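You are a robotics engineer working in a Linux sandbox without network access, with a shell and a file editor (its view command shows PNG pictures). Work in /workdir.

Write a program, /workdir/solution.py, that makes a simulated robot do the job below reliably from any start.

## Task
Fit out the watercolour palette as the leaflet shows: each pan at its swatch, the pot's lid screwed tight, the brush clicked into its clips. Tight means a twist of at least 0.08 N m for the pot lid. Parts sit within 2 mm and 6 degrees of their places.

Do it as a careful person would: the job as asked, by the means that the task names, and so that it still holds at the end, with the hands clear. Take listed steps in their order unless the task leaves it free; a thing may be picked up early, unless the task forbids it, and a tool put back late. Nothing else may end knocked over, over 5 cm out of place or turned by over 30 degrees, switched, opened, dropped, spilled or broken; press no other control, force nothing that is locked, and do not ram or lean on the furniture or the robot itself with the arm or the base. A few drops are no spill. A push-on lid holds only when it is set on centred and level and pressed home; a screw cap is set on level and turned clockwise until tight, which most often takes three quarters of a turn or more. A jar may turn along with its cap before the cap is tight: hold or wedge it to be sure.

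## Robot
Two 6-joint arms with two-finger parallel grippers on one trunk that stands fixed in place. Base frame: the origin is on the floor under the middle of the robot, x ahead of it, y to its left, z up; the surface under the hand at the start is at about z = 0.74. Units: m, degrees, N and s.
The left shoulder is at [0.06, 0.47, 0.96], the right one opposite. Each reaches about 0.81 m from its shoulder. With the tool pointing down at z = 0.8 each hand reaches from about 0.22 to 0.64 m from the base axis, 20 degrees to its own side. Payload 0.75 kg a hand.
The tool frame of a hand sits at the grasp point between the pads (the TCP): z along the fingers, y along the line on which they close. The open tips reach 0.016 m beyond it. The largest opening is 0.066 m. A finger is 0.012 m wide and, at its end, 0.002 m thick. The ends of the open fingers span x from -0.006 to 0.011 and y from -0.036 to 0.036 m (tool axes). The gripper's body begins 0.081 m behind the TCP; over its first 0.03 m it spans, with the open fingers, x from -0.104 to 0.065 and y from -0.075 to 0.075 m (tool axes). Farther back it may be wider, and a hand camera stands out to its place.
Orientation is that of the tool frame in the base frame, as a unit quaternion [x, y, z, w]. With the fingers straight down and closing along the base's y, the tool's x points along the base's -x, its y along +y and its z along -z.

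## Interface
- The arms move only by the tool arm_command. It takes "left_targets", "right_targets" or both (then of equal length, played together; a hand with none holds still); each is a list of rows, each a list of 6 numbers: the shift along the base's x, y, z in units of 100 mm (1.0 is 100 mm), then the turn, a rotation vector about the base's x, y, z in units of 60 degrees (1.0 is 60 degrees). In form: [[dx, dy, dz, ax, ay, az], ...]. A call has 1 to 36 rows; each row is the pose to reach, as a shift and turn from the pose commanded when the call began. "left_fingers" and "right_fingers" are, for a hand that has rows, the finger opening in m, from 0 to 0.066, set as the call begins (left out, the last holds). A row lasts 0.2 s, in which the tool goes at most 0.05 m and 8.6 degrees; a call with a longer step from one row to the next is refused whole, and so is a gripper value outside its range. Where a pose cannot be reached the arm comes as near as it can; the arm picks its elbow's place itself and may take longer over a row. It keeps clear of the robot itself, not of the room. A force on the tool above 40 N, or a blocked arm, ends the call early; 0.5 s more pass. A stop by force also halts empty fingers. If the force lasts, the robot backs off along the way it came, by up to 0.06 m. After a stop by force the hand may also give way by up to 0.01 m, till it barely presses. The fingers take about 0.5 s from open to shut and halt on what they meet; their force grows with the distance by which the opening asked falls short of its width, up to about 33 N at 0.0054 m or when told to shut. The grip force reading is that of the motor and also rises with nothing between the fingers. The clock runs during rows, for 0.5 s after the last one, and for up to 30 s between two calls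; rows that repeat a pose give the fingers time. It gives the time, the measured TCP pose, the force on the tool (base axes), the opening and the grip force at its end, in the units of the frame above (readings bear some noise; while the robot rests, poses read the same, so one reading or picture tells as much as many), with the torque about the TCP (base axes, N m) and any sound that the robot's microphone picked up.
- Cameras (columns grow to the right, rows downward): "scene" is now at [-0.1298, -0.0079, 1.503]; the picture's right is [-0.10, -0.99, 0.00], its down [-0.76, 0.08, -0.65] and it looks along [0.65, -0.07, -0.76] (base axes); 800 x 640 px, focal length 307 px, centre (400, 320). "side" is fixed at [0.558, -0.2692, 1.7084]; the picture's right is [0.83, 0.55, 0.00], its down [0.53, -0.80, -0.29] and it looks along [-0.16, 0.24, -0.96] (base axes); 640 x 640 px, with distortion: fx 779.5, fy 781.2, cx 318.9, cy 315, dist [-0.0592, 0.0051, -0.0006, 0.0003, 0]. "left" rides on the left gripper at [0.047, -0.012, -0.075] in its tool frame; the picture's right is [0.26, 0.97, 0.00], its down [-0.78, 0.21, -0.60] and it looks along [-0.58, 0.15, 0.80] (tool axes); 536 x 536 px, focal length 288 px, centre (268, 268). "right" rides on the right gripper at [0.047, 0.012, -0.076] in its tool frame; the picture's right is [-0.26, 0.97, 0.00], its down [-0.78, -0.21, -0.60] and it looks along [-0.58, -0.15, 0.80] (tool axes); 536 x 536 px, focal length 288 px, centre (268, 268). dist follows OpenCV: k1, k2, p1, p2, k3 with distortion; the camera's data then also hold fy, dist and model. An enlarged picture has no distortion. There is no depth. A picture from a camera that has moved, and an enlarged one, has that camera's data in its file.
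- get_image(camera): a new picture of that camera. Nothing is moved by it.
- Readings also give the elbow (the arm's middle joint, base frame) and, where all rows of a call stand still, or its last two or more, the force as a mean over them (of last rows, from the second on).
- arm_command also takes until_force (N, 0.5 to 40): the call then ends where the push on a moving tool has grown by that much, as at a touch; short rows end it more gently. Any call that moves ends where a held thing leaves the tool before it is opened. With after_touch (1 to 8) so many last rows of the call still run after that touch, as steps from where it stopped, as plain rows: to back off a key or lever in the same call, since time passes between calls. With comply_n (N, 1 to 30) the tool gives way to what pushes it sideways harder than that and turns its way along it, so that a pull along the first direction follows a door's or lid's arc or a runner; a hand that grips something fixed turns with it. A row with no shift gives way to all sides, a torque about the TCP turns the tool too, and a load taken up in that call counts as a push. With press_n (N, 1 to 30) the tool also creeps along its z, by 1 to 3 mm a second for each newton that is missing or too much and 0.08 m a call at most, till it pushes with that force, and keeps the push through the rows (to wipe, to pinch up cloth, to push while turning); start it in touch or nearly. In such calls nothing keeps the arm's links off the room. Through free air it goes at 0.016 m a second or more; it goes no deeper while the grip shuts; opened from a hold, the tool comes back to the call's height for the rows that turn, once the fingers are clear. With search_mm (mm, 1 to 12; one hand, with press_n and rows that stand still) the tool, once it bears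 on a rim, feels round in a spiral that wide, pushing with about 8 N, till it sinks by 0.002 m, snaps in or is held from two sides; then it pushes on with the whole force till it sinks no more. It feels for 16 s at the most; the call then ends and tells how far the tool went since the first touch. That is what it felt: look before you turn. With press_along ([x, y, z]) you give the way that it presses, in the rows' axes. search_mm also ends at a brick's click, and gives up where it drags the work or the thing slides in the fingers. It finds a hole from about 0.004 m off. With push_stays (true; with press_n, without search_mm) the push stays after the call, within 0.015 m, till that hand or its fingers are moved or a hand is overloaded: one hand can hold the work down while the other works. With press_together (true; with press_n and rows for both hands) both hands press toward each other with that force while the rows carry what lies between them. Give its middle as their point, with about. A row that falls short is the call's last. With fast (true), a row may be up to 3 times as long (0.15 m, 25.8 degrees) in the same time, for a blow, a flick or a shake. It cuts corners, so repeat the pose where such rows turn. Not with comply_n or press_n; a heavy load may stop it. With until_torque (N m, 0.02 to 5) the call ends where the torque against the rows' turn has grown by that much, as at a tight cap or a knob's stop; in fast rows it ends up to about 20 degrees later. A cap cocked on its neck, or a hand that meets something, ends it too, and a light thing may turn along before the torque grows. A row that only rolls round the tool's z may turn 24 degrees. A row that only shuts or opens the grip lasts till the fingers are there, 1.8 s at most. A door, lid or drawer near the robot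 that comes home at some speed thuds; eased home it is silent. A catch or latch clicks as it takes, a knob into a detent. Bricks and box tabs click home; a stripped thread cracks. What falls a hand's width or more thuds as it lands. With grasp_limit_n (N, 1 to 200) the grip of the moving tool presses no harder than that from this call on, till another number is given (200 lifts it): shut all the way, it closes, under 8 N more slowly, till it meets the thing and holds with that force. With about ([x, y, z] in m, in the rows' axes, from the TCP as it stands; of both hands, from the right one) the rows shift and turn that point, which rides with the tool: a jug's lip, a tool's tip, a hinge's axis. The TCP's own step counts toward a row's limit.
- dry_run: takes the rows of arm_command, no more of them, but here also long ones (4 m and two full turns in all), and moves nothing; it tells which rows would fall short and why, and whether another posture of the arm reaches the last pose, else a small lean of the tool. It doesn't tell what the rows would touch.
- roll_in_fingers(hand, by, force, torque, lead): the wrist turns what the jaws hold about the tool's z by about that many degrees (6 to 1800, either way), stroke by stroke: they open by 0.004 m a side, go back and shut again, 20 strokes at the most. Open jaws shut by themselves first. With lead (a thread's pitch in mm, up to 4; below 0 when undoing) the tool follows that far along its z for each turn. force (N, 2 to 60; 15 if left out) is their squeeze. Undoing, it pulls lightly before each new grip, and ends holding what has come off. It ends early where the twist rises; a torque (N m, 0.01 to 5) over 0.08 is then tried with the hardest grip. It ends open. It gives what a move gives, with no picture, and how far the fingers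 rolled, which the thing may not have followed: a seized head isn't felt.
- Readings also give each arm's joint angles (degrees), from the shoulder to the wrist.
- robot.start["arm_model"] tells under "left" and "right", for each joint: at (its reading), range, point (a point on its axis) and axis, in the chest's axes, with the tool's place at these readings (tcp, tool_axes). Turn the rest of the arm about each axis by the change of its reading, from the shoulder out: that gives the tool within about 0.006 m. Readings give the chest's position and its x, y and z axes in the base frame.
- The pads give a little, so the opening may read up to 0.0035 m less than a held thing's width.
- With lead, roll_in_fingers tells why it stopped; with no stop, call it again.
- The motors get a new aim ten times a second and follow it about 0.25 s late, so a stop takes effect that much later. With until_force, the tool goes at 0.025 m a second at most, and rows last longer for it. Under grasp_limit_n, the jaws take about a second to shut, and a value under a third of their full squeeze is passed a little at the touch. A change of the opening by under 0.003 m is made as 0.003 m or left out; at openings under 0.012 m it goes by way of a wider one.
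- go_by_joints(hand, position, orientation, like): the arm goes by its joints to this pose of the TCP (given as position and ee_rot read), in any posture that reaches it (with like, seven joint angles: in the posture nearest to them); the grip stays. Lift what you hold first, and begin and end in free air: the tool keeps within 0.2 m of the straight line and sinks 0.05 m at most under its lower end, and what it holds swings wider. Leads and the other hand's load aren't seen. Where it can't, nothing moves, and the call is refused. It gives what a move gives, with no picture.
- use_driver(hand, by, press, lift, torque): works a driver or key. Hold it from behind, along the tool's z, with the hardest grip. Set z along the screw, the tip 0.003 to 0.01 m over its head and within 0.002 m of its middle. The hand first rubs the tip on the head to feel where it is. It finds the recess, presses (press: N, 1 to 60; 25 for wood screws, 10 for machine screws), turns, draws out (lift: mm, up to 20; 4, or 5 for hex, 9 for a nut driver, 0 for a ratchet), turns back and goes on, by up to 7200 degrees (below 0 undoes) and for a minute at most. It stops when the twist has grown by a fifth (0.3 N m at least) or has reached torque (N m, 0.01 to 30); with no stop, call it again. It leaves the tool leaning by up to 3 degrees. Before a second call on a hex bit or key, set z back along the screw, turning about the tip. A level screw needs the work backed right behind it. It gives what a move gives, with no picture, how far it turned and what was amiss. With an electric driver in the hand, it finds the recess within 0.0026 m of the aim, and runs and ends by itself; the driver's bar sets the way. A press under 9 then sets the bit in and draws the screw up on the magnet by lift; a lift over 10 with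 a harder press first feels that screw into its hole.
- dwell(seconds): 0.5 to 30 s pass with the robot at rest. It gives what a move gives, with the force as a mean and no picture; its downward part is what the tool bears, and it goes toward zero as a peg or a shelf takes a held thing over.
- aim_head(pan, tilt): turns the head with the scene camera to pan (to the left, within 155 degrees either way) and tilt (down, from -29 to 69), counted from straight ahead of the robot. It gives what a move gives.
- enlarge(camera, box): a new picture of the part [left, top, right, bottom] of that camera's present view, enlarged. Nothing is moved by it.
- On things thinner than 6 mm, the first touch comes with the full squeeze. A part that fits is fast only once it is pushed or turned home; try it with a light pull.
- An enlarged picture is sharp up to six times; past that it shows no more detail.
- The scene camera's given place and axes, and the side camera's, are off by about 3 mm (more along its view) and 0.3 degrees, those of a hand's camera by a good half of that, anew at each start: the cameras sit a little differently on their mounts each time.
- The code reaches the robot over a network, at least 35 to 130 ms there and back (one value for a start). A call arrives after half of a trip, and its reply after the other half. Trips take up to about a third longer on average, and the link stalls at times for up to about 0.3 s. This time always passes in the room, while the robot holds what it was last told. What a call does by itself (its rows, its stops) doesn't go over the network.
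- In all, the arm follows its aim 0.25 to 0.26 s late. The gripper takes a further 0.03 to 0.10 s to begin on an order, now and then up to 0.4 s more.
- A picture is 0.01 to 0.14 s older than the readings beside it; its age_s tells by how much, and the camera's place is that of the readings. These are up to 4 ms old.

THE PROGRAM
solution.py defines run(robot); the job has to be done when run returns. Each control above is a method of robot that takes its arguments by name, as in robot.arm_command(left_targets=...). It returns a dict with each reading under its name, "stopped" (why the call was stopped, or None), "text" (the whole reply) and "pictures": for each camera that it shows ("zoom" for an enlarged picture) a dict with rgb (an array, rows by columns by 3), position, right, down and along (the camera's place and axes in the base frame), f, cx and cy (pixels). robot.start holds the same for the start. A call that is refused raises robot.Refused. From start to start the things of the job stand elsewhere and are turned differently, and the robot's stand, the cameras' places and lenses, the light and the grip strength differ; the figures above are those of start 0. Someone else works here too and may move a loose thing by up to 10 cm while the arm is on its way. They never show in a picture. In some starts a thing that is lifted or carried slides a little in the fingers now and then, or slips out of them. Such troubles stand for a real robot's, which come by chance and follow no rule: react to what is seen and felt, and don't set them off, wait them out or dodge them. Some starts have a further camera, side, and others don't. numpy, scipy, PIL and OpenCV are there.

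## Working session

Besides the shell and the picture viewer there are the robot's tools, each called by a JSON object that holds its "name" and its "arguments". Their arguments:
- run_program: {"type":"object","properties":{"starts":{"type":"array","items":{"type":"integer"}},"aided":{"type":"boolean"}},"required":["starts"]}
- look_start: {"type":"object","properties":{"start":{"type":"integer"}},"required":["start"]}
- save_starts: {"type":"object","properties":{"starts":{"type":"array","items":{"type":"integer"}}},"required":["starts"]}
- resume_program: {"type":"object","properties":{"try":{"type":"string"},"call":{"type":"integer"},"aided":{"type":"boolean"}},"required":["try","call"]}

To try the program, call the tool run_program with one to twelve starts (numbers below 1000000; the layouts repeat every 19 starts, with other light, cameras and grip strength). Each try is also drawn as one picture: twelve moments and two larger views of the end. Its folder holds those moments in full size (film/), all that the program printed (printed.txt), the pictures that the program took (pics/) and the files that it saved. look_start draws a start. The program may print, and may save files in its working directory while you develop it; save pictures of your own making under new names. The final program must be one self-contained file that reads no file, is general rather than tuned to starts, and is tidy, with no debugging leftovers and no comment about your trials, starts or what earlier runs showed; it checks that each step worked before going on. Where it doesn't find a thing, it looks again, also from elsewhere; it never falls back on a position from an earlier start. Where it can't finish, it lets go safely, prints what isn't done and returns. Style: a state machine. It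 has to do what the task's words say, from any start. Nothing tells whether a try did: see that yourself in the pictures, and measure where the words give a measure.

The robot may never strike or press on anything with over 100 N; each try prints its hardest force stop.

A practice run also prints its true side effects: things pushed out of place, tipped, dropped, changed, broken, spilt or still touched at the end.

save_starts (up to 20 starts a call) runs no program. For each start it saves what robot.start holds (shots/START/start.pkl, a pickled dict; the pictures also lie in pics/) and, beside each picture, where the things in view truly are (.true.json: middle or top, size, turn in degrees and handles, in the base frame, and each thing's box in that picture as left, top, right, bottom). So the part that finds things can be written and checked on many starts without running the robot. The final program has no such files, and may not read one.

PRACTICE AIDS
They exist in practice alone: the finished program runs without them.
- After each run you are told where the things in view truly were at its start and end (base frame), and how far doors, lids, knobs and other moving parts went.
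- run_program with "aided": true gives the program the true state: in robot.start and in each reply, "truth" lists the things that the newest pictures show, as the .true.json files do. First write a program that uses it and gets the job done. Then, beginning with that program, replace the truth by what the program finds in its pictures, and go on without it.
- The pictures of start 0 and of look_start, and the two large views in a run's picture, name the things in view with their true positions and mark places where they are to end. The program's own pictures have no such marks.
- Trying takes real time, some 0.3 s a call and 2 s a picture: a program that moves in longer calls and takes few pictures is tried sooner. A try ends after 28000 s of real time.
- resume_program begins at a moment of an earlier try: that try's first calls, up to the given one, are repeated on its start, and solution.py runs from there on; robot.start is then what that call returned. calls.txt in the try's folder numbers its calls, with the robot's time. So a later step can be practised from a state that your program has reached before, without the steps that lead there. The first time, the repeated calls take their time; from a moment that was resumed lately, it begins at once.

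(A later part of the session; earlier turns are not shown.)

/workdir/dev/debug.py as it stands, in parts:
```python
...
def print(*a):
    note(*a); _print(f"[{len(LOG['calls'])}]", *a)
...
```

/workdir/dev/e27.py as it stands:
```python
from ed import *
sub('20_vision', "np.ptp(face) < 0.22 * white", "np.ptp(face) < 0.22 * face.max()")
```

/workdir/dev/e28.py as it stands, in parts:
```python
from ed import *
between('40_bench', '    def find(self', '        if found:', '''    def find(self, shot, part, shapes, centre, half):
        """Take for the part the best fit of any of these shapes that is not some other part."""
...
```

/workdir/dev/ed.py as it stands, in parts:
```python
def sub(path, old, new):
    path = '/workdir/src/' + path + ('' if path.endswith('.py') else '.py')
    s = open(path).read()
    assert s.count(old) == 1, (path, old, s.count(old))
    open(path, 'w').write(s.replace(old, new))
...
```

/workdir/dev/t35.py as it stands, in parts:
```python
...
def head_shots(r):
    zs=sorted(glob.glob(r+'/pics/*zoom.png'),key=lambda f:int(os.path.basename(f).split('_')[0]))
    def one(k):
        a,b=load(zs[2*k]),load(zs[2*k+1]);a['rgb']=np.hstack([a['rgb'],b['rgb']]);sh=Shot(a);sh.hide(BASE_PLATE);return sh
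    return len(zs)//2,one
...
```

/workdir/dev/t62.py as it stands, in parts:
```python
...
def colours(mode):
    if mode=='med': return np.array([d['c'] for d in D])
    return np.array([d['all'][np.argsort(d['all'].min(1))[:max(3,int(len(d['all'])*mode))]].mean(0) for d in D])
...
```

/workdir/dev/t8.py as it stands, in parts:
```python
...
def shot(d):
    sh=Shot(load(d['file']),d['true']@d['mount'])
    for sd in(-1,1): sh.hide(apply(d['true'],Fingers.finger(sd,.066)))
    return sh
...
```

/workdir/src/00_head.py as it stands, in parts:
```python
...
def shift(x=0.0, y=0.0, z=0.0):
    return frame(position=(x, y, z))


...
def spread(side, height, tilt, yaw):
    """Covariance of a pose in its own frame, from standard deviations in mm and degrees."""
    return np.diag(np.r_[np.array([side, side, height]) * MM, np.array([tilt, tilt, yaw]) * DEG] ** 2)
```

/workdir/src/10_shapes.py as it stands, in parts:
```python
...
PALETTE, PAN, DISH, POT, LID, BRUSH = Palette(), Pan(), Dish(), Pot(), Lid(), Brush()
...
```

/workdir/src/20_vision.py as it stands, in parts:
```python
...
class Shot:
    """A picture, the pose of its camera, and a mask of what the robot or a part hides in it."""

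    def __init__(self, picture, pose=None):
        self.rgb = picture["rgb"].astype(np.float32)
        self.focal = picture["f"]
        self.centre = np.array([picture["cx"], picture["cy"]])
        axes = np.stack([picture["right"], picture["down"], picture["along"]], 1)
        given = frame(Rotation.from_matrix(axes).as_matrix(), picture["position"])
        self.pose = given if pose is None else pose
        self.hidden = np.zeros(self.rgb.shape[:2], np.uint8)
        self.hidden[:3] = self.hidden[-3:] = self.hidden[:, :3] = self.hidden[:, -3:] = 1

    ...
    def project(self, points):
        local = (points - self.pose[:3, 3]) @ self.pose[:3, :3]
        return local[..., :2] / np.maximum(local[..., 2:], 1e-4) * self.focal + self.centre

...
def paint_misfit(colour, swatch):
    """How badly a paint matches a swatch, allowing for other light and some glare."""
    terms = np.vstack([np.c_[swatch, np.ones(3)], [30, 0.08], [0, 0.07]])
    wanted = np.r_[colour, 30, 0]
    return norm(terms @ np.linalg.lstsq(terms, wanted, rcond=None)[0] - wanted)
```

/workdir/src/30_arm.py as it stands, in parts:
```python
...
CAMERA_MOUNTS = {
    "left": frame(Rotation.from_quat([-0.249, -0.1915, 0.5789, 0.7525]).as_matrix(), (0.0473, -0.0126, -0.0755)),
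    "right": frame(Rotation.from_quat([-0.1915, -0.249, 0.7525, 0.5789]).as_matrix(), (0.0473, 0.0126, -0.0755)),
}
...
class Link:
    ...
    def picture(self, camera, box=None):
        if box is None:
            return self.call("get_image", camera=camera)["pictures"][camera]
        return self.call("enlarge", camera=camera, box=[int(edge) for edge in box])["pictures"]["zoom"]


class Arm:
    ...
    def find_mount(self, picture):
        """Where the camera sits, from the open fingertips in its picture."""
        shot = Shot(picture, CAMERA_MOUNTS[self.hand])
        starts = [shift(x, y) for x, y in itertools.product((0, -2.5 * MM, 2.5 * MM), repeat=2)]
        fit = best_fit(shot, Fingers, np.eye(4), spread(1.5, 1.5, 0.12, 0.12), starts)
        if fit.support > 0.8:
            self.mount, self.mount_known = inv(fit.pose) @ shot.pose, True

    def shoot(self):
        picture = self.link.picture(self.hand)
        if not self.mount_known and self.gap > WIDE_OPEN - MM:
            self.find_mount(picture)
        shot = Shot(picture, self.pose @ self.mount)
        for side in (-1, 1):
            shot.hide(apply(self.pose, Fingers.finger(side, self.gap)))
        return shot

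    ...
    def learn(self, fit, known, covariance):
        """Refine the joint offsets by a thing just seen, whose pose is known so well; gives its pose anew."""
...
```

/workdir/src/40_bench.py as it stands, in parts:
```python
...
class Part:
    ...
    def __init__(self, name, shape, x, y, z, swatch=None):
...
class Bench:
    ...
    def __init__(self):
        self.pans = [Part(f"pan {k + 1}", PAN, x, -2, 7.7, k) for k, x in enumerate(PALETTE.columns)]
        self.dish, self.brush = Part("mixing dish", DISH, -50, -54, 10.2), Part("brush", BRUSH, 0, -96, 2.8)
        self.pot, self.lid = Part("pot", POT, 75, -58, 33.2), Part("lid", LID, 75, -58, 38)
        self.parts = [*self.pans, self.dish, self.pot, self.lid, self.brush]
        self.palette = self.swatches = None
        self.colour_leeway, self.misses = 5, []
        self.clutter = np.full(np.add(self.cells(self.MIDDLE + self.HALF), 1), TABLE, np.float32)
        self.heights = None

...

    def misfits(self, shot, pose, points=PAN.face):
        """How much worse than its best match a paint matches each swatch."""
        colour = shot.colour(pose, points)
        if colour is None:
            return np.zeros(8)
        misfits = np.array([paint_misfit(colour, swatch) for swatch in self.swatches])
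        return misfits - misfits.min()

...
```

```bash
cd /workdir && cat src/60_job.py
```

```text
# ---------------------------------------------------------------- the job

STROKE, STEP, THREAD = 320 * DEG, 40 * DEG, 540 * DEG
TIGHT = 0.10
PATIENCE = 10


class State(enum.Enum):
    SURVEY = enum.auto()
    CALIBRATE = enum.auto()
    CHOOSE = enum.auto()
    SEARCH = enum.auto()
    PLAN = enum.auto()
    PICK = enum.auto()
    SET_DOWN = enum.auto()
    INSERT = enum.auto()
    PUT_ON = enum.auto()
    TIGHTEN = enum.auto()
    LAY = enum.auto()
    CLIP = enum.auto()
    CHECK = enum.auto()
    RECOVER = enum.auto()
    FINISH = enum.auto()
    END = enum.auto()


class Job:
    """The state machine. Each state is the method of its name, and returns the next state."""

    def __init__(self, robot):
        self.link = Link(robot)
        self.arms = [Arm(self.link, hand) for hand in ("left", "right")]
        self.bench = Bench()
        self.uncalibrated = list(self.arms)
        self.part = self.route = None
        self.troubles = self.troubles_in_hand = self.relays = 0
        self.twists = []

    def run(self):
        state = State.SURVEY
        while state is not State.END:
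            try:
                state = getattr(self, state.name.lower())()
            except (Trouble, self.link.robot.Refused, np.linalg.LinAlgError) as trouble:
                print(f"{state.name.lower()}: {trouble}")
                self.troubles += 1
                if state is State.FINISH:
                    state = State.END
                else:
                    state = State.RECOVER if self.troubles < PATIENCE + 3 else State.FINISH
        undone = [part.name for part in self.bench.waiting]
        print("Not done: " + ", ".join(undone) if undone else "The palette is fitted out.")

    @property
    def holding(self):
        return any(arm.held for arm in self.arms)

    @property
    def snapped(self):
        return "snap" in self.link.sounds

    # moving about

    def travel(self, arm, goal):
        """Up, across and down, as low as the things in the way allow."""
        start = arm.pose
        points = np.vstack(Fingers.hull(round(arm.gap, 3)))
        if arm.held:
            points = np.vstack([points, apply(arm.in_hand, arm.held.shape.body)])
        for height in [*np.arange(min(start[2, 3], goal[2, 3]), 0.93, 0.008), 0.93]:
            first, last = (shift(z=max(0, height - pose[2, 3])) @ pose for pose in (start, goal))
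            way = arm.sweep(first, last, 0.01)
            if self.bench.heights and not any(self.bench.overlap(apply(pose, points), 2) for pose in way):
                break
        arm.go(first, first, last, last, goal)

    def park(self, arm):
        rest = flat(0.28, 0.9 * arm.shoulder[1], 0.96, 0) @ DOWN
        if norm(arm.pose[:3, 3] - rest[:3, 3]) > 0.03:
            self.travel(arm, rest)
        if not arm.aim_known:
            arm.renew_aim()

    def take_turn(self, arm):
        for other in self.arms:
            if other is not arm:
                self.park(other)

    def let_go(self, arm):
        arm.ease_off()
        arm.held.pose = arm.pose @ arm.in_hand
        arm.held = None
        arm.set_fingers(arm.gap + LEAVING_ROOM + MM)
        arm.go(shift(z=HOVER) @ arm.pose)

    # looking

    def head_shot(self):
        """The table as the head camera sees it, in two enlarged halves; finds the palette in it."""
        for arm in self.arms:
            self.park(arm)
        self.link.call("aim_head", pan=-4 + 6 * (self.troubles % 3 - 1) * (self.troubles > 1), tilt=55)
        whole = Shot(self.link.picture("scene"))
        pixels = whole.project(prism(box(240, 480, 460, -40), 740, 760))
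        size = np.array(whole.hidden.shape[::-1])
        unit = int(np.ceil(min((np.ptp(pixels, axis=0) / [10, 4]).max(), size[0] // 10)))
        half = np.array([5, 2]) * unit
        left, top = np.clip((pixels.min(0) + pixels.max(0)) / 2 - half, 0, size - 2 * half)
        halves = [self.link.picture("scene", (x, top, x + 5 * unit, top + 4 * unit)) for x in (left, left + 5 * unit)]
        shot = Shot(dict(halves[0], rgb=np.hstack([half["rgb"] for half in halves])))
        shot.hide(BASE_PLATE)
        fits = search(shot, PALETTE, (0.44, -0.06, PALETTE_TOP), (0.25, 0.4), 3)
        if not fits or any(shot.colour(fits[0].pose, points) is None for points in PALETTE.swatches):
            raise Trouble("the palette is not in sight")
        self.bench.palette = flat(*fits[0].pose[:2, 3], PALETTE_TOP, yaw_of(fits[0].pose))
        return shot

    def find_palette(self, arm, shot):
        """The palette in a hand camera's picture, while the pose of that camera is still in doubt."""
        fits = []
        for camera in arm.likely_cameras(12):
            match = matches(shot.taken_from(camera), PALETTE, self.bench.palette[:3, 3], (0.22, 0.22), 1)[0]
            rough = Fit(shot, PALETTE, shot.pose @ inv(camera) @ match, spread(30, 20, 6, 6), (12, 9, 6, 4))
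            fit = Fit(shot, PALETTE, rough.pose, spread(10, 10, 3, 3), (8, 5, 3, 2, 1.5))
            if fit.support > 0.8 and fit.seen > 0.2:
                fits.append(fit)
                if fit.support > 0.9:
                    break
        if not fits:
            raise Trouble(f"the {arm.hand} camera does not show the palette")
        return max(fits, key=lambda fit: fit.support)

    def see_seat(self, arm, shot):
        """The part's seat by a hand camera's picture of the palette, which also refines the calibration."""
        bench = self.bench
        pans = bench.pans if self.part is bench.brush else []
        bench.hide_placed(shot, but=pans)
        model = FilledPalette([pan.seat for pan in pans]) if pans else PALETTE
        starts = [bench.palette @ shift(x * MM, y * MM) for x, y in [(0, 0), *ring(5, 6)]]
        fit = best_fit(shot, model, bench.palette, spread(5, 3, 1.5, 2), starts)
        if fit.support < (0.65 if pans else 0.7) or fit.seen < 0.03:
            raise Trouble("the palette is not where it was")
        bench.hide_placed(shot)
        note("swatch", *[f"{bench.misfits(shot, fit.pose, p)[k]:.0f}" for k, p in enumerate(PALETTE.swatches)], f"{fit.support:.2f} {fit.seen:.2f}", untwist(inv(bench.palette) @ fit.pose) * [1e3, 1e3, 1e3, 57, 57, 57])
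        if sum(bench.misfits(shot, fit.pose, points)[k] > 8 for k, points in enumerate(PALETTE.swatches)) > 1:
            raise Trouble("the swatches are not where they were")
        seen = arm.learn(fit, bench.palette, spread(3, 0.1, 0.05, 1))
        bench.palette = flat(*seen[:2, 3], PALETTE_TOP, yaw_of(seen))
        return seen @ self.part.seat

    def see_part(self, arm):
        """Measure the loose part anew from close by."""
        shot, part, shape, bench = arm.shoot(), self.part, self.part.shape, self.bench
        bench.hide_placed(shot, but=bench.lower_than(part.pose))
        starts = [shift(x * MM, y * MM) @ part.pose for x, y in [(0, 0), *ring(4, 6)]]
        fit = best_fit(shot, shape, part.pose, spread(5, 1.5, 0.7, 5 if shape.symmetry else 0.1), starts)
        fit = leaning(shot, shape, fit)
        fits = [fit] if fit.support > 0.7 and looks_right(shot, shape, fit.pose) else []
        if not fits or shape is BRUSH and fit.support < 0.93:
            fits += bench.lying(shot, shape, part.pose[:2, 3], (0.11, 0.11) if shape is BRUSH else (0.03, 0.03), 3)
        if not fits:
            bench.misses.append((shape, part.pose))
            part.pose = None
            raise Trouble(f"the {part.name} is not where it was")
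        pose = max(fits, key=lambda fit: fit.score).pose
        note("part", part.name, [f"{fit.support:.2f}" for fit in fits], pose[:3, 3] / MM, f"tilt {tilt_of(pose) / DEG:.0f}", bench.misfits(shot, pose).round() if shape is PAN else "")
        turned = wrapped(yaw_of(pose) - yaw_of(part.pose))
        period = 2 * np.pi / shape.symmetry if shape.symmetry else 1e-6
        return pose @ turn(Z, -period * round(turned / period))

    def see_in_hand(self, arm):
        """Measure the held part against the fingers; gives the picture, with the part masked."""
        part, shot = arm.held, arm.shoot()
        if arm.gap < self.route.hold.width - 0.005:
            raise Trouble(f"the {part.name} has slipped out of the fingers")
        to_part = np.kron(np.eye(2), arm.in_hand[:3, :3].T)
        loose = 0.3 if part.shape is BRUSH else 1
        slip = np.diag(np.r_[np.array([2, 0.5, 1.5 * loose]) * MM, np.array([0.7, 3 * loose, 0.7]) * DEG] ** 2)
        guess, doubt = arm.pose @ arm.in_hand, to_part @ slip @ to_part.T
        starts = [arm.pose @ shift(x * MM, 0, z * MM) @ arm.in_hand for x, z in [(0, 0), *ring(3, 6)]]
        fit = best_fit(shot, part.shape, guess, doubt, starts)
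        if fit.support < 0.75:
            starts = [arm.pose @ shift(x * MM, 0, z * MM) @ turn(Y, pitch * DEG) @ arm.in_hand
                      for x, z in [(0, 0), *ring(4, 6), *ring(8, 10)] for pitch in (0, -10, 10)]
            slid = best_fit(shot, part.shape, guess, 9 * doubt, starts)
            fit = slid if slid.score > fit.score + 0.1 else fit
        note("in hand", part.name, f"{fit.support:.2f} {fit.seen:.2f}", untwist(inv(arm.pose) @ fit.pose @ inv(arm.in_hand)) * [1e3, 1e3, 1e3, 57, 57, 57])
        if fit.support < 0.5:
            raise Trouble(f"the {part.name} is not seen in the hand")
        arm.in_hand = inv(arm.pose) @ fit.pose
        shot.hide(apply(fit.pose, part.shape.body), 4)
        return shot

    def see_neck(self, arm):
        """The lid's seat by a picture of the held lid and the pot."""
        bench, shot = self.bench, self.see_in_hand(arm)
        guess = bench.seat(bench.pot)
        starts = [guess @ shift(x * MM, y * MM) for x, y in [(0, 0), *ring(3, 6)]]
        fit = best_fit(shot, POT, guess, spread(3, 0.7, 0.3, 0.1), starts)
        note("neck", f"{fit.support:.2f} {fit.seen:.2f}", untwist(inv(guess) @ fit.pose) * [1e3, 1e3, 1e3, 57, 57, 57])
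        if fit.support < 0.7:
            raise Trouble("the pot is not where it was")
        bench.palette = shift(*(fit.pose - guess)[:2, 3]) @ bench.palette
        return bench.seat(bench.lid)

    def confirm_seat(self, arm):
        """Measure the part just let go against the palette, in one picture."""
        part, shot = self.part, arm.shoot()
        self.bench.hide_placed(shot, but=self.bench.lower_than(part.pose))
        doubt = spread(3, 4, 8, 4 if part.shape.symmetry else 0.1) if part.shape is not BRUSH else spread(3, 1, 1, 2)
        starts = [part.pose] + [part.pose @ shift(x * MM, y * MM, 3 * MM) for x, y in ring(2, 4)]
        fit = best_fit(shot, part.shape, part.pose, doubt, starts)
        shot.hide(apply(fit.pose, part.shape.body), 4)
        relative = inv(arm.pose) @ fit.pose
        seat = self.see_seat(arm, shot)
        part.pose = arm.pose @ relative
        off = inv(seat) @ part.pose
        tilt = np.arcsin(abs(off[2, 0])) if part.shape is BRUSH else tilt_of(off)
        note("check", part.name, f"{fit.support:.2f}", off[:3, 3] / MM, f"{tilt / DEG:.1f}")
        sideways, height = part.shape.leeway
        if fit.support < 0.7 or norm(off[:2, 3]) > sideways or abs(off[2, 3]) > height or tilt > 3 * DEG:
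            raise Trouble(f"the {part.name} does not sit in its place")

    # aiming

    def seating(self, arm, seat):
        """The tool's pose that has the held part on this seat."""
        return seat @ self.route.seated @ inv(arm.in_hand)

    def aim_at_seat(self, arm):
        return self.seating(arm, self.see_seat(arm, self.see_in_hand(arm)))

    def go_over_seat(self, arm):
        self.travel(arm, shift(z=0.02) @ self.seating(arm, self.bench.seat(self.part)))

    def lower_brush(self, arm):
        """Lower the held brush until it touches; tells whether that was at its seat."""
        arm.go(shift(z=9 * MM) @ self.aim_at_seat(arm))
        goal = self.aim_at_seat(arm)
        arm.settle(shift(z=7 * MM) @ goal, MM, 2 * MM)
        arm.feel_down(shift(z=-4 * MM) @ goal)
        note("touch", untwist(inv(goal @ arm.in_hand) @ arm.pose @ arm.in_hand) * [1e3, 1e3, 1e3, 57, 57, 57], arm.force, self.link.sounds)
        return self.snapped or norm((arm.pose - goal)[:2, 3]) < 1.5 * MM

    def towards_shoulder(self, arm):
        """The level direction to the arm's shoulder, in the frame of the part on its seat."""
        way = apply(inv(self.bench.seat(self.part) @ self.route.seated), arm.shoulder) * [1, 1, 0]
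        return way / norm(way)

    def wound_back(self, arm, tool):
        """The turn of the lid under this tool pose that leaves the wrist a whole stroke."""
        return turn(Z, arm.solve(tool)[5] + STROKE / 2)

    # states

    def survey(self):
        """With the hands clear, check the placed parts, and find the loose ones and what else stands about."""
        bench, shot = self.bench, self.head_shot()
        bench.swatches = bench.swatches or [shot.colour(bench.palette, points) for points in PALETTE.swatches]
        bench.review(shot)
        note("inspect", *[f"{Fit(shot, part.shape, bench.seat(part), spread(2, 1, 0.5, 2), (5, 3, 2, 1.5)).support:.2f}" for part in bench.parts if part.placed], [part.name for part in bench.parts if part.doubted])
        if not bench.waiting:
            return State.FINISH
        bench.forget_gone(shot)
        if not self.holding:
            bench.register(shot, bench.MIDDLE, (0.26, 0.48))
            bench.map_clutter(shot)
        bench.map_heights()
        return State.CALIBRATE if self.uncalibrated else State.CHOOSE

    def calibrate(self):
        """Look at the palette from two sides, to learn how far an arm's joints are from their readings."""
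        bench, arm = self.bench, self.uncalibrated[0]
        self.take_turn(arm)
        poses = views(bench, arm, bench.palette[:3, 3], 0.05)
        poses[1:] = [pose for pose in poses if pose[:2, 1] @ poses[0][:2, 1] < 0.2][:1]
        for pose in poses:
            self.travel(arm, pose)
            shot = arm.shoot()
            fit = self.find_palette(arm, shot)
            note("calibrate", arm.hand, f"{fit.support:.2f} {fit.seen:.2f}", untwist(inv(bench.palette) @ fit.pose) * [1e3, 1e3, 1e3, 57, 57, 57])
            arm.learn(fit, bench.palette, spread(0.3, 0.1, 0.05, 0.1))
        self.uncalibrated.pop(0)
        return State.CALIBRATE if self.uncalibrated else State.CHOOSE

    def choose(self):
        """The next part in order, unless a later one first has to be taken off the palette."""
        bench = self.bench
        bench.brush.placed = self.snapped
        if self.holding:
            return State.PLAN
        if not bench.waiting:
            return State.SURVEY
        if self.troubles >= PATIENCE:
            return State.FINISH
        part = next(filter(bench.astray, bench.waiting[1:]), bench.waiting[0])
        if part is not self.part:
            self.part, self.route, self.relays = part, None, 0
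        return State.SEARCH if part.pose is None else State.PLAN

    def search(self):
        """Look round with the hand cameras, first along the strip that the robot's base hides."""
        bench, part = self.bench, self.part
        bench.map_heights()
        across = np.arange(0.3, -0.45, -0.1)[::1 if part.shape is PAN else -1]
        for x, y in itertools.product((0.22, 0.33, 0.44, 0.55), across):
            arm = self.arms[int(y < -0.05)]
            poses = views(bench, arm, (x, y, TABLE), 0.01)
            if poses:
                self.take_turn(arm)
                self.travel(arm, poses[self.troubles % len(poses)])
                arm.set_fingers(WIDE_OPEN)
                shot = arm.shoot()
                bench.hide_placed(shot)
                bench.register(shot, (x, y), (0.13, 0.15))
            if part.pose is not None:
                return State.PLAN
        bench.colour_leeway += 4 * (part in bench.pans)
        bench.misses.clear()
        raise Trouble(f"the {part.name} is nowhere to be seen")

    def plan(self):
        """Choose the arm, the hold and the route. A held part that keeps giving trouble is laid down."""
        part, bench = self.part, self.bench
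        planner = Planner(bench, self.arms, part, self.route.hold if self.holding else None)
        troublesome = self.holding and (self.troubles_in_hand > 1 or self.troubles >= PATIENCE)
        if part.shape in OVERTURNED and not self.holding:
            routes = planner.rolled(part.pose) if self.relays < PATIENCE else []
        elif troublesome or part.shape in OVERTURNED or part is not bench.waiting[0]:
            routes = planner.relayed()
        else:
            routes = planner.direct()
            if self.relays < 3 and part is not bench.brush and all(route.cost > 4 for route in routes):
                routes += planner.relayed()
        routes = [route for route in routes if route.cost < np.inf]
        if not routes:
            raise Trouble(f"there is no way to bring the {part.name} to its place")
        self.route = min(routes, key=lambda route: route.cost)
        return self.onward() if self.holding else State.PICK

    def onward(self):
        """The state that follows once the part is in the hand."""
        arm = self.route.hold.arm
        if self.part is self.bench.lid and self.bench.on_neck(arm.pose @ arm.in_hand):
            return State.TIGHTEN
        if self.route.spot is not None:
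            return State.SET_DOWN
        return {LID: State.PUT_ON, BRUSH: State.LAY}.get(self.part.shape, State.INSERT)

    def pick(self):
        """Come down on the part in two steps, measuring it before each, and grip it."""
        part, hold = self.part, self.route.hold
        arm, tool = hold.arm, self.route.taken @ hold.grip
        self.take_turn(arm)
        arm.set_fingers(hold.width + TAKING_ROOM)
        self.travel(arm, resting(part.pose) @ shift(z=HOVER) @ tool)
        for height, closeness in ((part.shape.depth + 5 * MM, 3 * MM), (0, 1.2 * MM)):
            planned, part.pose = part.pose, self.see_part(arm)
            moved = untwist(inv(planned) @ part.pose)
            if norm(moved[:3]) > 0.015 or norm(moved[3:]) > 15 * DEG:
                raise Trouble(f"the {part.name} lies otherwise than it seemed to")
            arm.settle(resting(part.pose) @ shift(z=height) @ tool, 1.8 * MM, closeness)
        arm.set_fingers(0, grasp_limit_n=part.shape.squeeze)
        if not -0.005 < arm.gap - hold.width < 0.002:
            raise Trouble(f"the {part.name} is not between the fingers")
        arm.held, arm.in_hand = part, inv(arm.pose) @ part.pose @ self.route.taken
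        arm.in_hand[1, 3] = 0
        part.pose, part.tried, self.troubles_in_hand = None, True, 0
        return self.onward()

    def set_down(self):
        """Put the part on a free spot of the table; a pan that tips over there has to be found anew."""
        arm, part = self.route.hold.arm, self.part
        goal = self.route.spot @ inv(arm.in_hand)
        self.travel(arm, shift(z=10 * MM) @ goal)
        arm.feel_down(shift(z=-5 * MM) @ goal)
        self.let_go(arm)
        self.relays += 1
        if part.shape in OVERTURNED:
            part.pose = None
            return State.SURVEY
        part.pose = flat(*part.pose[:2, 3], self.route.spot[2, 3], yaw_of(part.pose))
        return State.CHOOSE

    def insert(self):
        """Dip one corner of the part into its recess, slide it to the walls there, and level it."""
        arm, shape = self.route.hold.arm, self.part.shape
        self.go_over_seat(arm)
        side = np.copysign(1, self.towards_shoulder(arm)[:2])
        corner = np.r_[side * shape.size[:2] / (2 if shape.symmetry else 2.83), -shape.size[2]]
        tilt = np.cross(Z, np.r_[1.25 * MM / corner[:2], 0])

        def tool(inward, height, share=1.0):
            return arm.tipped(goal, corner, share * tilt, np.r_[side * (shape.play - inward * MM), height * MM])

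        goal = self.aim_at_seat(arm)
        for _ in range(2):
            arm.go(tool(2.5, 16), tool(2.5, 9))
            arm.settle(tool(2.5, 9), 1.5 * MM, 2 * MM)
            goal = self.aim_at_seat(arm)
            arm.settle(tool(2.5, 8.5), MM, 2 * MM)
            arm.go(tool(2.5, 5), tool(2.5, 2), tool(2.5, 2), tool(0.5, 2), tool(-1.5, 2), tool(-1.5, 1),
                   tool(-1.2, -1, 0.6), tool(-0.6, -2.5, 0.3), tool(0, -3.5, 0), tool(0.3, -3.5, 0), pressing=True)
            note("inserted", untwist(inv(goal @ arm.in_hand) @ arm.pose @ arm.in_hand) * [1e3, 1e3, 1e3, 57, 57, 57], arm.force)
            if (arm.pose - goal)[2, 3] < 3.3 * MM:
                break
        self.let_go(arm)
        return State.CHECK

    def put_on(self):
        """Measure the pot from beside the lid; hook one side of the lid over its neck, and level it."""
        arm, lid, bench = self.route.hold.arm, self.part, self.bench
        self.route.seated = self.wound_back(arm, bench.seat(lid) @ inv(arm.in_hand))
        self.travel(arm, shift(z=0.02) @ self.seating(arm, bench.seat(lid)) @ shift(x=-0.036))
        goal = self.seating(arm, self.see_neck(arm))
        if tilt_of(goal @ DOWN) > 5 * DEG:
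            raise Trouble("the lid has tipped in the fingers")
        near = self.towards_shoulder(arm)

        def tool(outward, height, share=1.0):
            return arm.tipped(goal, (18.5 * near - 13 * Z) * MM, share * 16 * DEG * np.cross(Z, near),
                              (outward * near + height * Z) * MM)

        def log(what): c = (18.5 * near - 13 * Z) * MM; c = (apply(inv(goal @ arm.in_hand) @ arm.pose @ arm.in_hand, c) - c) / MM; note("lid", what, f"{c @ near:.1f} {c @ np.cross(Z, near):.1f} {c[2]:.1f}", arm.force)  # note(
        arm.go(tool(4, 17), tool(4, 12), tool(4, 12))
        arm.settle(tool(4, 11), 1.5 * MM, 2 * MM)
        arm.feel_down(tool(4, 6.7))
        log("dipped")  # note(
        arm.go(tool(1, 5.6), tool(-2, 5.4), tool(-3, 5.3), pressing=True)
        log("pulled")  # note(
        arm.go(tool(-3, 5, 0.75), tool(-3, 4.6, 0.5), tool(-2.5, 4.2, 0.25), tool(-2, 3.8, 0), pressing=True)
        log("level")  # note(
        arm.feel_down(goal)
        log("down")  # note(
        self.see_in_hand(arm)
        if not bench.on_neck(arm.pose @ arm.in_hand):
            raise Trouble("the lid is not on the pot's neck")
        self.twists = []
        return State.TIGHTEN

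    def tighten(self):
        """One stroke of the wrist. The lid is pressed down, so that the pot turns along only once it is tight."""
        lid, hold, bench = self.part, self.route.hold, self.bench
        arm, start, tight = hold.arm, levelled(hold.arm.pose @ hold.arm.in_hand), False
        for angle in np.arange(STEP, STROKE / 2 - arm.joints[5] + 5 * DEG, STEP):
            run_down = len(self.twists) - THREAD // STEP
            goal = arm.at_own_height(start @ turn(Z, -angle) @ inv(arm.in_hand))
            if angle > STEP and arm.strain(goal) == np.inf:
                break
            arm.go(goal, pressing=True, push=np.clip(12 + run_down, 14, 18) if run_down >= 0 else 10)
            self.twists.append(arm.torque)
            note(f"turn {angle / DEG:.0f}", apply(inv(self.bench.seat(lid)), (arm.pose @ arm.in_hand)[:3, 3]) / MM, f"{arm.torque:.2f}", arm.force)
            running = np.clip(np.median(self.twists[:8]), 0, 0.08)
            tight = run_down >= 2 and np.median(self.twists[-3:]) > running + TIGHT
            if tight or bench.off_seat(lid, arm.pose @ arm.in_hand)[1] < -4 * MM:
                break
        self.let_go(arm)
        lid.pose = flat(*lid.pose[:2, 3], max(lid.pose[2, 3], bench.seat(lid)[2, 3]), yaw_of(lid.pose))
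        if tight:
            inward = (bench.palette - lid.pose)[:2, 3]
            arm.go(flat(*lid.pose[:2, 3], bench.seat(lid)[2, 3] + HOVER, np.arctan2(inward[1], inward[0])) @ hold.grip)
            return State.CHECK
        if len(self.twists) * STEP > 3 * THREAD:
            raise Trouble("the lid does not get tight")
        self.route.taken = self.wound_back(arm, lid.pose @ hold.grip)
        return State.PICK

    def lay(self):
        """Lay the brush in its clips. Once it has snapped in, it is not lifted again."""
        arm = self.route.hold.arm
        if not self.snapped:
            self.go_over_seat(arm)
        for _ in range(6):
            if self.snapped or self.lower_brush(arm):
                self.let_go(arm)
                return self.tick_off() if self.snapped else State.CLIP
            arm.go(shift(z=9 * MM) @ arm.pose)
        raise Trouble("the brush does not come to lie in its clips")

    def clip(self):
        """Press on the handle with the shut fingertips until the brush is heard to snap in."""
        arm = self.route.hold.arm
        arm.set_fingers(WIDE_OPEN)
        self.confirm_seat(arm)
        arm.set_fingers(0)
        tool = self.bench.seat(self.part) @ self.route.seated @ self.route.hold.grip
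        top = apply(self.part.pose, [BRUSH.hold_x, 0, 0]) + BRUSH.size[2] / 2 * Z
        tool = shift(*top - apply(tool, [Fingers.pad, 0, Fingers.tip])) @ tool
        arm.go(shift(z=12 * MM) @ tool)
        arm.settle(shift(z=7 * MM) @ tool, MM, 2 * MM)
        arm.feel_down(shift(z=-4 * MM) @ tool)
        for push in range(9, 28, 3):
            note("press", push, untwist(inv(tool) @ arm.pose) * [1e3, 1e3, 1e3, 57, 57, 57], arm.force, self.link.sounds)
            if self.snapped or arm.force > 32 or (tool - arm.pose)[2, 3] > 5 * MM:
                break
            arm.go(arm.pose, pressing=True, push=push)
        arm.ease_off()
        arm.go(shift(z=HOVER) @ arm.pose)
        if not self.snapped:
            raise Trouble("the brush does not snap in")
        return self.tick_off()

    def check(self):
        self.confirm_seat(self.route.hold.arm)
        return self.tick_off()

    def tick_off(self):
        """The head camera, which sees colours best, checks the row of pans once it is full."""
        self.part.placed, self.part.pose, self.troubles = True, None, 0
        return State.SURVEY if self.part is self.bench.pans[-1] else State.CHOOSE

    def recover(self):
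        """Free the hands, keeping hold of a part that can be lifted, and look at everything anew."""
        for arm in self.arms:
            if arm.held and arm.gap < self.route.hold.width - 0.005:
                arm.held = None
            elif arm.held is self.bench.lid and self.bench.on_neck(arm.pose @ arm.in_hand, 7 * MM):
                self.let_go(arm)
            elif arm.held is self.bench.brush and self.snapped:
                self.let_go(arm)
            elif not arm.held and arm.pose[2, 3] < 0.82:
                arm.ease_off()
                arm.set_fingers(arm.gap + LEAVING_ROOM)
            if arm.pose[2, 3] < 0.82:
                arm.go(shift(z=HOVER) @ arm.pose)
        self.troubles_in_hand += self.holding
        if self.route:
            self.part.failed.append(self.route.hold.name)
        return State.SURVEY

    def finish(self):
        """Lower what is still held until it rests, and take both hands clear."""
        for arm in self.arms:
            if arm.held:
                floor = shift(z=TABLE - apply(arm.pose @ arm.in_hand, arm.held.shape.body)[:, 2].min()) @ arm.pose
                arm.feel_down(floor)
                self.let_go(arm)
            self.park(arm)
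        return State.END


def run(robot):
    Job(robot).run()
```

```bash
cd /workdir && cat dev/t70.py; echo ------; cat dev/t35.py; echo ------; cat dev/core.py; echo ------; cat dev/debug.py; echo -----; cat dev/only.py; echo ----; cat dev/x11.py; echo ---; cat dev/ed.py; ls runs | tail -15
```

```text
from core import *
import t62
D=pickle.load(open('sw0.pkl','rb'))+pickle.load(open('sw1.pkl','rb'))
label={(l,k0):k for l,k0,k in zip(t62.lay,t62.K0,t62.K)}
def refs(R,h,mode):
    views=R['cal'][h]
    own=R['head'].copy()
    for k in range(8):
        c=[v[k] for v in views if not np.isnan(v[k][0])]
        if c: own[k]=min(c,key=lambda c:c.min()) if mode!='last' else c[-1]
    return {'head':[R['head']],'own':[own],'last':[own],'both':[own,R['head']],'all':[R['head'],*[np.where(np.isnan(v),R['head'],v) for v in views]]}[mode]
def mis(c,rs):
    m=np.min([[paint_misfit(c,w) for w in r] for r in rs],0);return m-m.min()
for mode in('head','own','last','both','all'):
    one=two=n=caught=could=0;mg=[]
    for R in D:
        rs={h:refs(R,h,mode) for h in('left','right')}
        for h,_,C in R['checks'][::2]:
            M=[mis(c,rs[h]) if not np.isnan(c[0]) else np.zeros(8) for c in C];bad=sum(M[k][k]>8 for k in range(8));n+=1;one+=bad==1;two+=bad>1
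            if (~np.isnan(C[:,0])).sum()>2: could+=1;caught+=sum(M[k][k+1]>8 for k in range(7))>1
        for h,k,c in R['pans']:
            k=label.get((R['lay'],k))
            if k is None: continue
            m=mis(c,rs[h]);mg.append(np.delete(m,k).min()-m[k])
    print(mode,n,'one bad',one,'alarms',two,'shift caught',caught,'/',could,'pans',len(mg),'wrong',(np.array(mg)<0).sum(),np.sort(mg)[[0,1,2,5,10,20]])
------
from t23 import *
def head_shots(r):
    zs=sorted(glob.glob(r+'/pics/*zoom.png'),key=lambda f:int(os.path.basename(f).split('_')[0]))
    def one(k):
        a,b=load(zs[2*k]),load(zs[2*k+1]);a['rgb']=np.hstack([a['rgb'],b['rgb']]);sh=Shot(a);sh.hide(BASE_PLATE);return sh
    return len(zs)//2,one
if __name__=='__main__':
  for r in sorted(glob.glob('/workdir/runs/029*')+glob.glob('/workdir/runs/025*')):
    if 'fitted out' not in open(r+'/notes.txt').read() and 'start26' not in r: continue
    L=pickle.load(open(r+'/log.pkl','rb'));n,one=head_shots(r);sh=one(n-1 if 'start26' not in r else 2)
    g=[f for f in L['fits'] if f['shape']=='Palette' and f['support']>.8 and f['n']<(350 if 'start26' in r else 9999)][-1]['pose']
    pal=Fit(sh,PALETTE,levelled(g),spread(3,1,.5,4),(8,5,3,2,1.5,1.5));T=pal.pose@shift(0,-.096,.0028)
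    f=Fit(sh,BRUSH,T,spread(2,1,.5,2),(5,3,2,1.5))
    P,o,v=resid(sh,BRUSH,T@shift(0,*untwist(inv(T)@f.pose)[1:3]));m=(len(P)-16)//2
    sc=norm(np.diff(sh.project(apply(T,[[0,0,0],[.001,0,0]])),axis=0))
    red=lambda p:(lambda c:(c@[1,-2.2,1.2])/c[0] if c is not None else np.nan)(sh.colour(f.pose,p))
    print(os.path.basename(r),f"{pal.support:.2f} {f.support:.2f}",untwist(inv(T)@f.pose)[:3]*1e3,f"butt {np.nanmedian(o[2*m:2*m+8])/sc:.2f} end {np.nanmedian(o[2*m+8:])/sc:.2f} px/mm {sc:.1f} face {red(BRUSH.face):.2f} fer {red(BRUSH.ferrule):.2f} past {red(BRUSH.past_butt):.2f}")
------
import glob,sys,json,pickle,time,os
for _f in sorted(glob.glob('/workdir/src/*.py')): exec(compile(open(_f).read(),_f,'exec'),globals())
sys.path.insert(0,'/workdir/dev')
from u import load,save
from mont import mont
np.set_printoptions(precision=2,suppress=True,linewidth=200)
def truth(s):
    th={}
    for f in glob.glob(f'/workdir/shots/{s%19}/pics/*.true.json'):
        for t in json.load(open(f))['things']: th[(t['name'],tuple(t['centre']))]=t
    o={}
    for k in sorted(th): o.setdefault(k[0],[]).append(th[k])
    return o
def draw(shot,items,sc=2,crop=None,mask=True):
    i=shot.rgb.copy()
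    if mask: i[shot.hidden>0]=i[shot.hidden>0]*.7+[0,0,70]
    i=cv2.resize(i.clip(0,255).astype(np.uint8),None,fx=sc,fy=sc,interpolation=cv2.INTER_CUBIC)
    for shape,T in items:
        P=shape.edges(apply(inv(T),shot.pose[:3,3]),False)[0]
        for u,v in shot.project(apply(T,P)):
            if abs(u)<2000 and abs(v)<2000: cv2.circle(i,(int(u*sc*16-8),int(v*sc*16-8)),18,(0,255,0),-1,cv2.LINE_AA,4)
    if crop:
        u,v=(shot.project(items[0][1][:3,3])*sc).astype(int);i=cv2.copyMakeBorder(i,crop,crop,crop,crop,0)[max(v,0):max(v,0)+2*crop,max(u,0):max(u,0)+2*crop]
    return np.ascontiguousarray(i[:,:,::-1])
def survey_shot(r):
    a,b=[load(f) for f in sorted(glob.glob(r+'/pics/*zoom.png'))[:2]]
    a['rgb']=np.hstack([a['rgb'],b['rgb']]);sh=Shot(a);sh.hide(prism(box(100,700,80),740,835));return sh
class FakeRobot:
    def __init__(s,n): s.start=pickle.load(open(f'/workdir/shots/{n%19}/start.pkl','rb'))
def true_bench(s):
    tr=truth(s);b=Bench();P=lambda t,z:flat(*t['centre'][:2],z,t['yaw']*DEG)
    b.palette=P(tr['watercolour palette'][0],PALETTE_TOP)
    for p,t in zip(b.parts,tr['paint pan']): p.pose=P(t,PAN.levels[0])
    for p,n in zip(b.parts[8:],['mixing dish','water pot','pot lid','travel brush']): p.pose=P(tr[n][0],p.shape.levels[0])
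    b.brush.pose=b.brush.pose@shift(-.004)
    c=np.full((1041,601),TABLE,np.float32);x=np.arange(601)*MM+.14
    c[100:640]+=np.maximum(0,x-.605)/np.tan(20*DEG)
    b.clutter=c;return b
def hand_pics(r,L):
    fs=[f for f in sorted(glob.glob(r+'/pics/*.png'),key=lambda f:int(os.path.basename(f).split('_')[0])) if f.endswith(('left.png','right.png')) and not os.path.basename(f).startswith('000')]
    ns=[e['n'] for e in L['calls'] if e['name']=='get_image' and e['args']['camera'] in('left','right')]
    return dict(zip(ns[::-1],fs[::-1]).__reversed__() if 0 else list(zip(ns[::-1],fs[::-1]))[::-1])
------


# ======== practice only ========
import pickle, traceback, sys, time
np.set_printoptions(precision=2, suppress=True, linewidth=200)
LOG = dict(calls=[], fits=[], notes=[])
CUR = {}
_call = Link.call
def _dcall(self, name, **a):
    r = _call(self, name, **a)
    job = CUR.get("job")
    e = dict(n=len(LOG["calls"]) + 1, name=name, args=a, state=CUR.get("state"), fn=[f.name for f in traceback.extract_stack()[-7:-1]],
             res={k: v for k, v in r.items() if k != "pictures"})
    if job:
        e["arms"] = {m.hand: dict(pose=m.pose, wish=m.true_pose(m.wish, m.errors), q=m.joints, qw=m.wish, aim=m.aim, bias=m.bias.copy(), load=m.load, errors=m.errors, in_hand=m.in_hand, held=m.held and m.held.name) for m in job.arms}
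    LOG["calls"].append(e)
    return r
Link.call = _dcall
_best = best_fit
def best_fit(shot, shape, guess, *a, **k):
    f = _best(shot, shape, guess, *a, **k)
    LOG["fits"].append(dict(n=len(LOG["calls"]), shape=type(shape).__name__, cam=shot.pose, pose=f.pose, guess=guess, support=f.support, seen=f.seen,
                            hidden=np.packbits(shot.hidden), fn=traceback.extract_stack()[-2].name, info=f.info, cov=a[0]))
    return f
def note(*a):
    LOG["notes"].append(f"[{len(LOG['calls'])}] " + " ".join(str(x) for x in a))
_print = print
def print(*a):
    note(*a); _print(f"[{len(LOG['calls'])}]", *a)
def _wrap(name):
    f = getattr(Job, name)
    def g(self):
        CUR["state"] = name; CUR["job"] = self
        r = f(self)
        if name == "plan":
            p = self.route
            note("plan", self.part.name, dict(zip(OVERTURNED, ("PAINT", "SIDE", "END"))).get(self.part.shape, ""), p.hold.arm.hand, f"lean {np.degrees(np.arcsin(p.hold.grip[2, 0])):.0f} x{p.hold.crosswise} cost {p.cost:.1f}", self.part.pose[:3, 3] * 1000 if self.part.pose is not None else None, "relay" if p.spot is not None else "")
        if name == "survey":
            note("survey missing", [p.name for p in self.bench.parts if p.pose is None and not p.placed])
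        return r
    setattr(Job, name, g)
for _s in State:
    if hasattr(Job, _s.name.lower()): _wrap(_s.name.lower())
_run = run
def run(robot):
    try:
        _run(robot)
    except Exception:
        _print(traceback.format_exc()[-900:])
    finally:
        pickle.dump(LOG, open("log.pkl", "wb")); open("notes.txt", "w").write("\n".join(LOG["notes"]) + "\n")
-----
def only(*names):
    _init = Job.__init__
    def init(self, robot):
        _init(self, robot)
        if not any("pan" in n for n in names): self.uncalibrated = self.arms[1:]
    Job.__init__ = init
    _choose = Job.choose
    def choose(self):
        every = self.bench.parts; self.bench.parts = [p for p in every if p.name in names]
        try: r = _choose(self); return State.FINISH if r is State.SURVEY else r
        finally: self.bench.parts = every
    Job.choose = choose
----

# practice: let some parts fall on the way, to test the recovery
_travel = Job.travel
def travel(self, arm, goal):
    if "rng" not in CUR:
        rng = CUR["rng"] = np.random.default_rng(int(abs(self.link.robot.start["left_position"][0] * 1e4) + abs(self.link.robot.start["right_wrist_force"][1] * 1e3) + self.link.robot.start["pictures"]["scene"]["rgb"].sum() % 1000))
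        CUR["drop"] = {f"pan {k}" for k in rng.choice(np.arange(2, 9), 2, replace=False)} | set(rng.choice(["mixing dish", "pot", "lid", "brush"], 2, replace=False))
    if not (arm.held and arm.held.name in CUR["drop"] and CUR["state"] in ("insert", "put_on", "lay")):
        return _travel(self, arm, goal)
    CUR["drop"].discard(arm.held.name)
    go = arm.go
    def cut(first, _, last, *rest):
        way = arm.sweep(first, last, 0.004)
        near = [k for k, p in enumerate(way) if (abs(apply(inv(self.bench.palette), (p @ arm.in_hand)[:3, 3])[:2]) < [0.135, 0.125]).all()] or [len(way) // 2]
        k = near[0] + int(CUR["rng"].random() ** 1.7 * (len(near) - 1))
        go(first, first, way[k])
    arm.go = cut
    _travel(self, arm, goal)
    del arm.go
    note("DROP", arm.held.name, apply(inv(self.bench.palette), (arm.pose @ arm.in_hand)[:3, 3]) / MM)
    arm.set_fingers(0.066)
    arm.go(shift(z=0.03) @ arm.pose)
    arm.set_fingers(0)
    raise Trouble(f"dropped {arm.held.name}")
Job.travel = travel
---
def sub(path, old, new):
    path = '/workdir/src/' + path + ('' if path.endswith('.py') else '.py')
    s = open(path).read()
    assert s.count(old) == 1, (path, old, s.count(old))
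    open(path, 'w').write(s.replace(old, new))
def between(path, a, b, new):
    path = '/workdir/src/' + path + ('' if path.endswith('.py') else '.py')
    s = open(path).read()
    i = s.index(a); j = s.index(b, i)
    open(path, 'w').write(s[:i] + new + s[j:])
037_start41
037_start43
037_start48
038_start112
038_start113
038_start114
038_start115
038_start116
038_start117
038_start118
038_start119
038_start120
038_start121
038_start122
038_start123
```

```bash
cd /workdir/dev && cat > e80.py <<'EOF'
from ed import *
sub('20_vision', '''    def __init__(self, picture, pose=None):
        self.rgb = picture["rgb"].astype(np.float32)
''', '''    def __init__(self, picture, camera="scene", pose=None):
        self.camera, self.rgb = camera, picture["rgb"].astype(np.float32)
''')
sub('30_arm', 'Shot(picture, CAMERA_MOUNTS[self.hand])', 'Shot(picture, self.hand, CAMERA_MOUNTS[self.hand])')
sub('30_arm', 'Shot(picture, self.pose @ self.mount)', 'Shot(picture, self.hand, self.pose @ self.mount)')
sub('40_bench', '''        self.palette = self.swatches = None
''', '''        self.palette, self.swatches = None, [[] for _ in self.pans]
''')
sub('40_bench', '''    def misfits(self, shot, pose, points=PAN.face):
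        """How much worse than its best match a paint matches each swatch."""
        colour = shot.colour(pose, points)
        if colour is None:
            return np.zeros(8)
        misfits = np.array([paint_misfit(colour, swatch) for swatch in self.swatches])
''', '''    def learn_swatches(self, shot, palette):
        """Note the colours in which this camera shows the swatches."""
        for samples, points in zip(self.swatches, PALETTE.swatches):
            colour = shot.colour(palette, points)
            if colour is not None:
                samples.append((shot.camera, colour))

    def misfits(self, shot, pose, points=PAN.face):
        """How much worse than its best match a paint matches each swatch, as this or the head camera showed it."""
        colour = shot.colour(pose, points)
        if colour is None:
            return np.zeros(8)
        misfits = np.array([min(paint_misfit(colour, swatch) for camera, swatch in samples
                                if camera in ("scene", shot.camera)) for samples in self.swatches])
''')
sub('60_job', '''        bench.swatches = bench.swatches or [shot.colour(bench.palette, points) for points in PALETTE.swatches]
''', '''        if not any(bench.swatches):
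            bench.learn_swatches(shot, bench.palette)
''')
sub('60_job', '''            arm.learn(fit, bench.palette, spread(0.3, 0.1, 0.05, 0.1))
''', '''            bench.learn_swatches(shot, fit.pose)
            arm.learn(fit, bench.palette, spread(0.3, 0.1, 0.05, 0.1))
''')
sub('60_job', '"""Look at the palette from two sides, to learn how far an arm\'s joints are from their readings."""', '"""Look at the palette from two sides, to learn an arm\'s joint offsets and how its camera shows colours."""')
EOF
python3 e80.py && grep -n "Shot(" ../src/*.py && cat > t80.py <<'EOF'
from t35 import *
r='/workdir/runs/038_start123'
n,one=head_shots(r);print(n)
sh=one(2)
T=shift(.377,-.205,.761)
u,v=sh.project(T[:3,3]).astype(int)
i=cv2.resize(sh.rgb[v-90:v+90,u-120:u+120].astype(np.uint8),None,fx=4,fy=4,interpolation=cv2.INTER_CUBIC)
cv2.imwrite('/workdir/v/a.png',i[:,:,::-1])
EOF
python3 t80.py; grep -n -i -E "pot|search|survey" ../runs/038_start123/notes.txt | head -30; ls ../runs/038_start123 ../runs/038_start123/pics | head -30
```

```text
../src/30_arm.py:158:        shot = Shot(picture, self.hand, CAMERA_MOUNTS[self.hand])
../src/30_arm.py:168:        shot = Shot(picture, self.hand, self.pose @ self.mount)
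../src/60_job.py:103:        whole = Shot(self.link.picture("scene"))
../src/60_job.py:110:        shot = Shot(dict(halves[0], rgb=np.hstack([half["rgb"] for half in halves])))
12
2:[6] survey missing ['pan 4']
91:[203] survey missing []
102:[223] plan pot  right lean 0 xFalse cost 0.0 [ 408.05 -236.48  778.7 ] 
103:[226] part pot ['0.91'] [ 406.9  -236.8   779.32] tilt 0 
104:[228] part pot ['0.81'] [ 406.69 -237.05  779.23] tilt 0 
107:[238] survey missing ['pot']
108:[344] search: the pot is nowhere to be seen
110:[349] survey missing ['pot']
111:[456] search: the pot is nowhere to be seen
113:[461] survey missing ['pot']
114:[572] search: the pot is nowhere to be seen
116:[577] survey missing ['pot']
117:[690] search: the pot is nowhere to be seen
119:[695] survey missing ['pot']
120:[803] plan pot  right lean -10 xFalse cost 0.3 [352.1   43.74 781.36] 
121:[808] pick: the pot is not where it was
123:[815] survey missing ['pot']
124:[929] search: the pot is nowhere to be seen
126:[934] survey missing ['pot']
127:[1039] search: the pot is nowhere to be seen
129:[1044] survey missing ['pot']
130:[1148] search: the pot is nowhere to be seen
132:[1153] survey missing ['pot']
133:[1257] search: the pot is nowhere to be seen
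135:[1262] survey missing ['pot']
136:[1262] Not done: pot, lid, brush
../runs/038_start123:
calls.txt
film
film.png
log.pkl
notes.txt
pics
printed.txt
solution.py

../runs/038_start123/pics:
000_left.json
000_left.png
000_right.json
000_right.png
000_scene.json
000_scene.png
000_side.json
000_side.png
005_scene.json
005_scene.png
006_zoom.json
006_zoom.png
007_zoom.json
007_zoom.png
010_left.json
010_left.png
013_left.json
013_left.png
017_right.json
```

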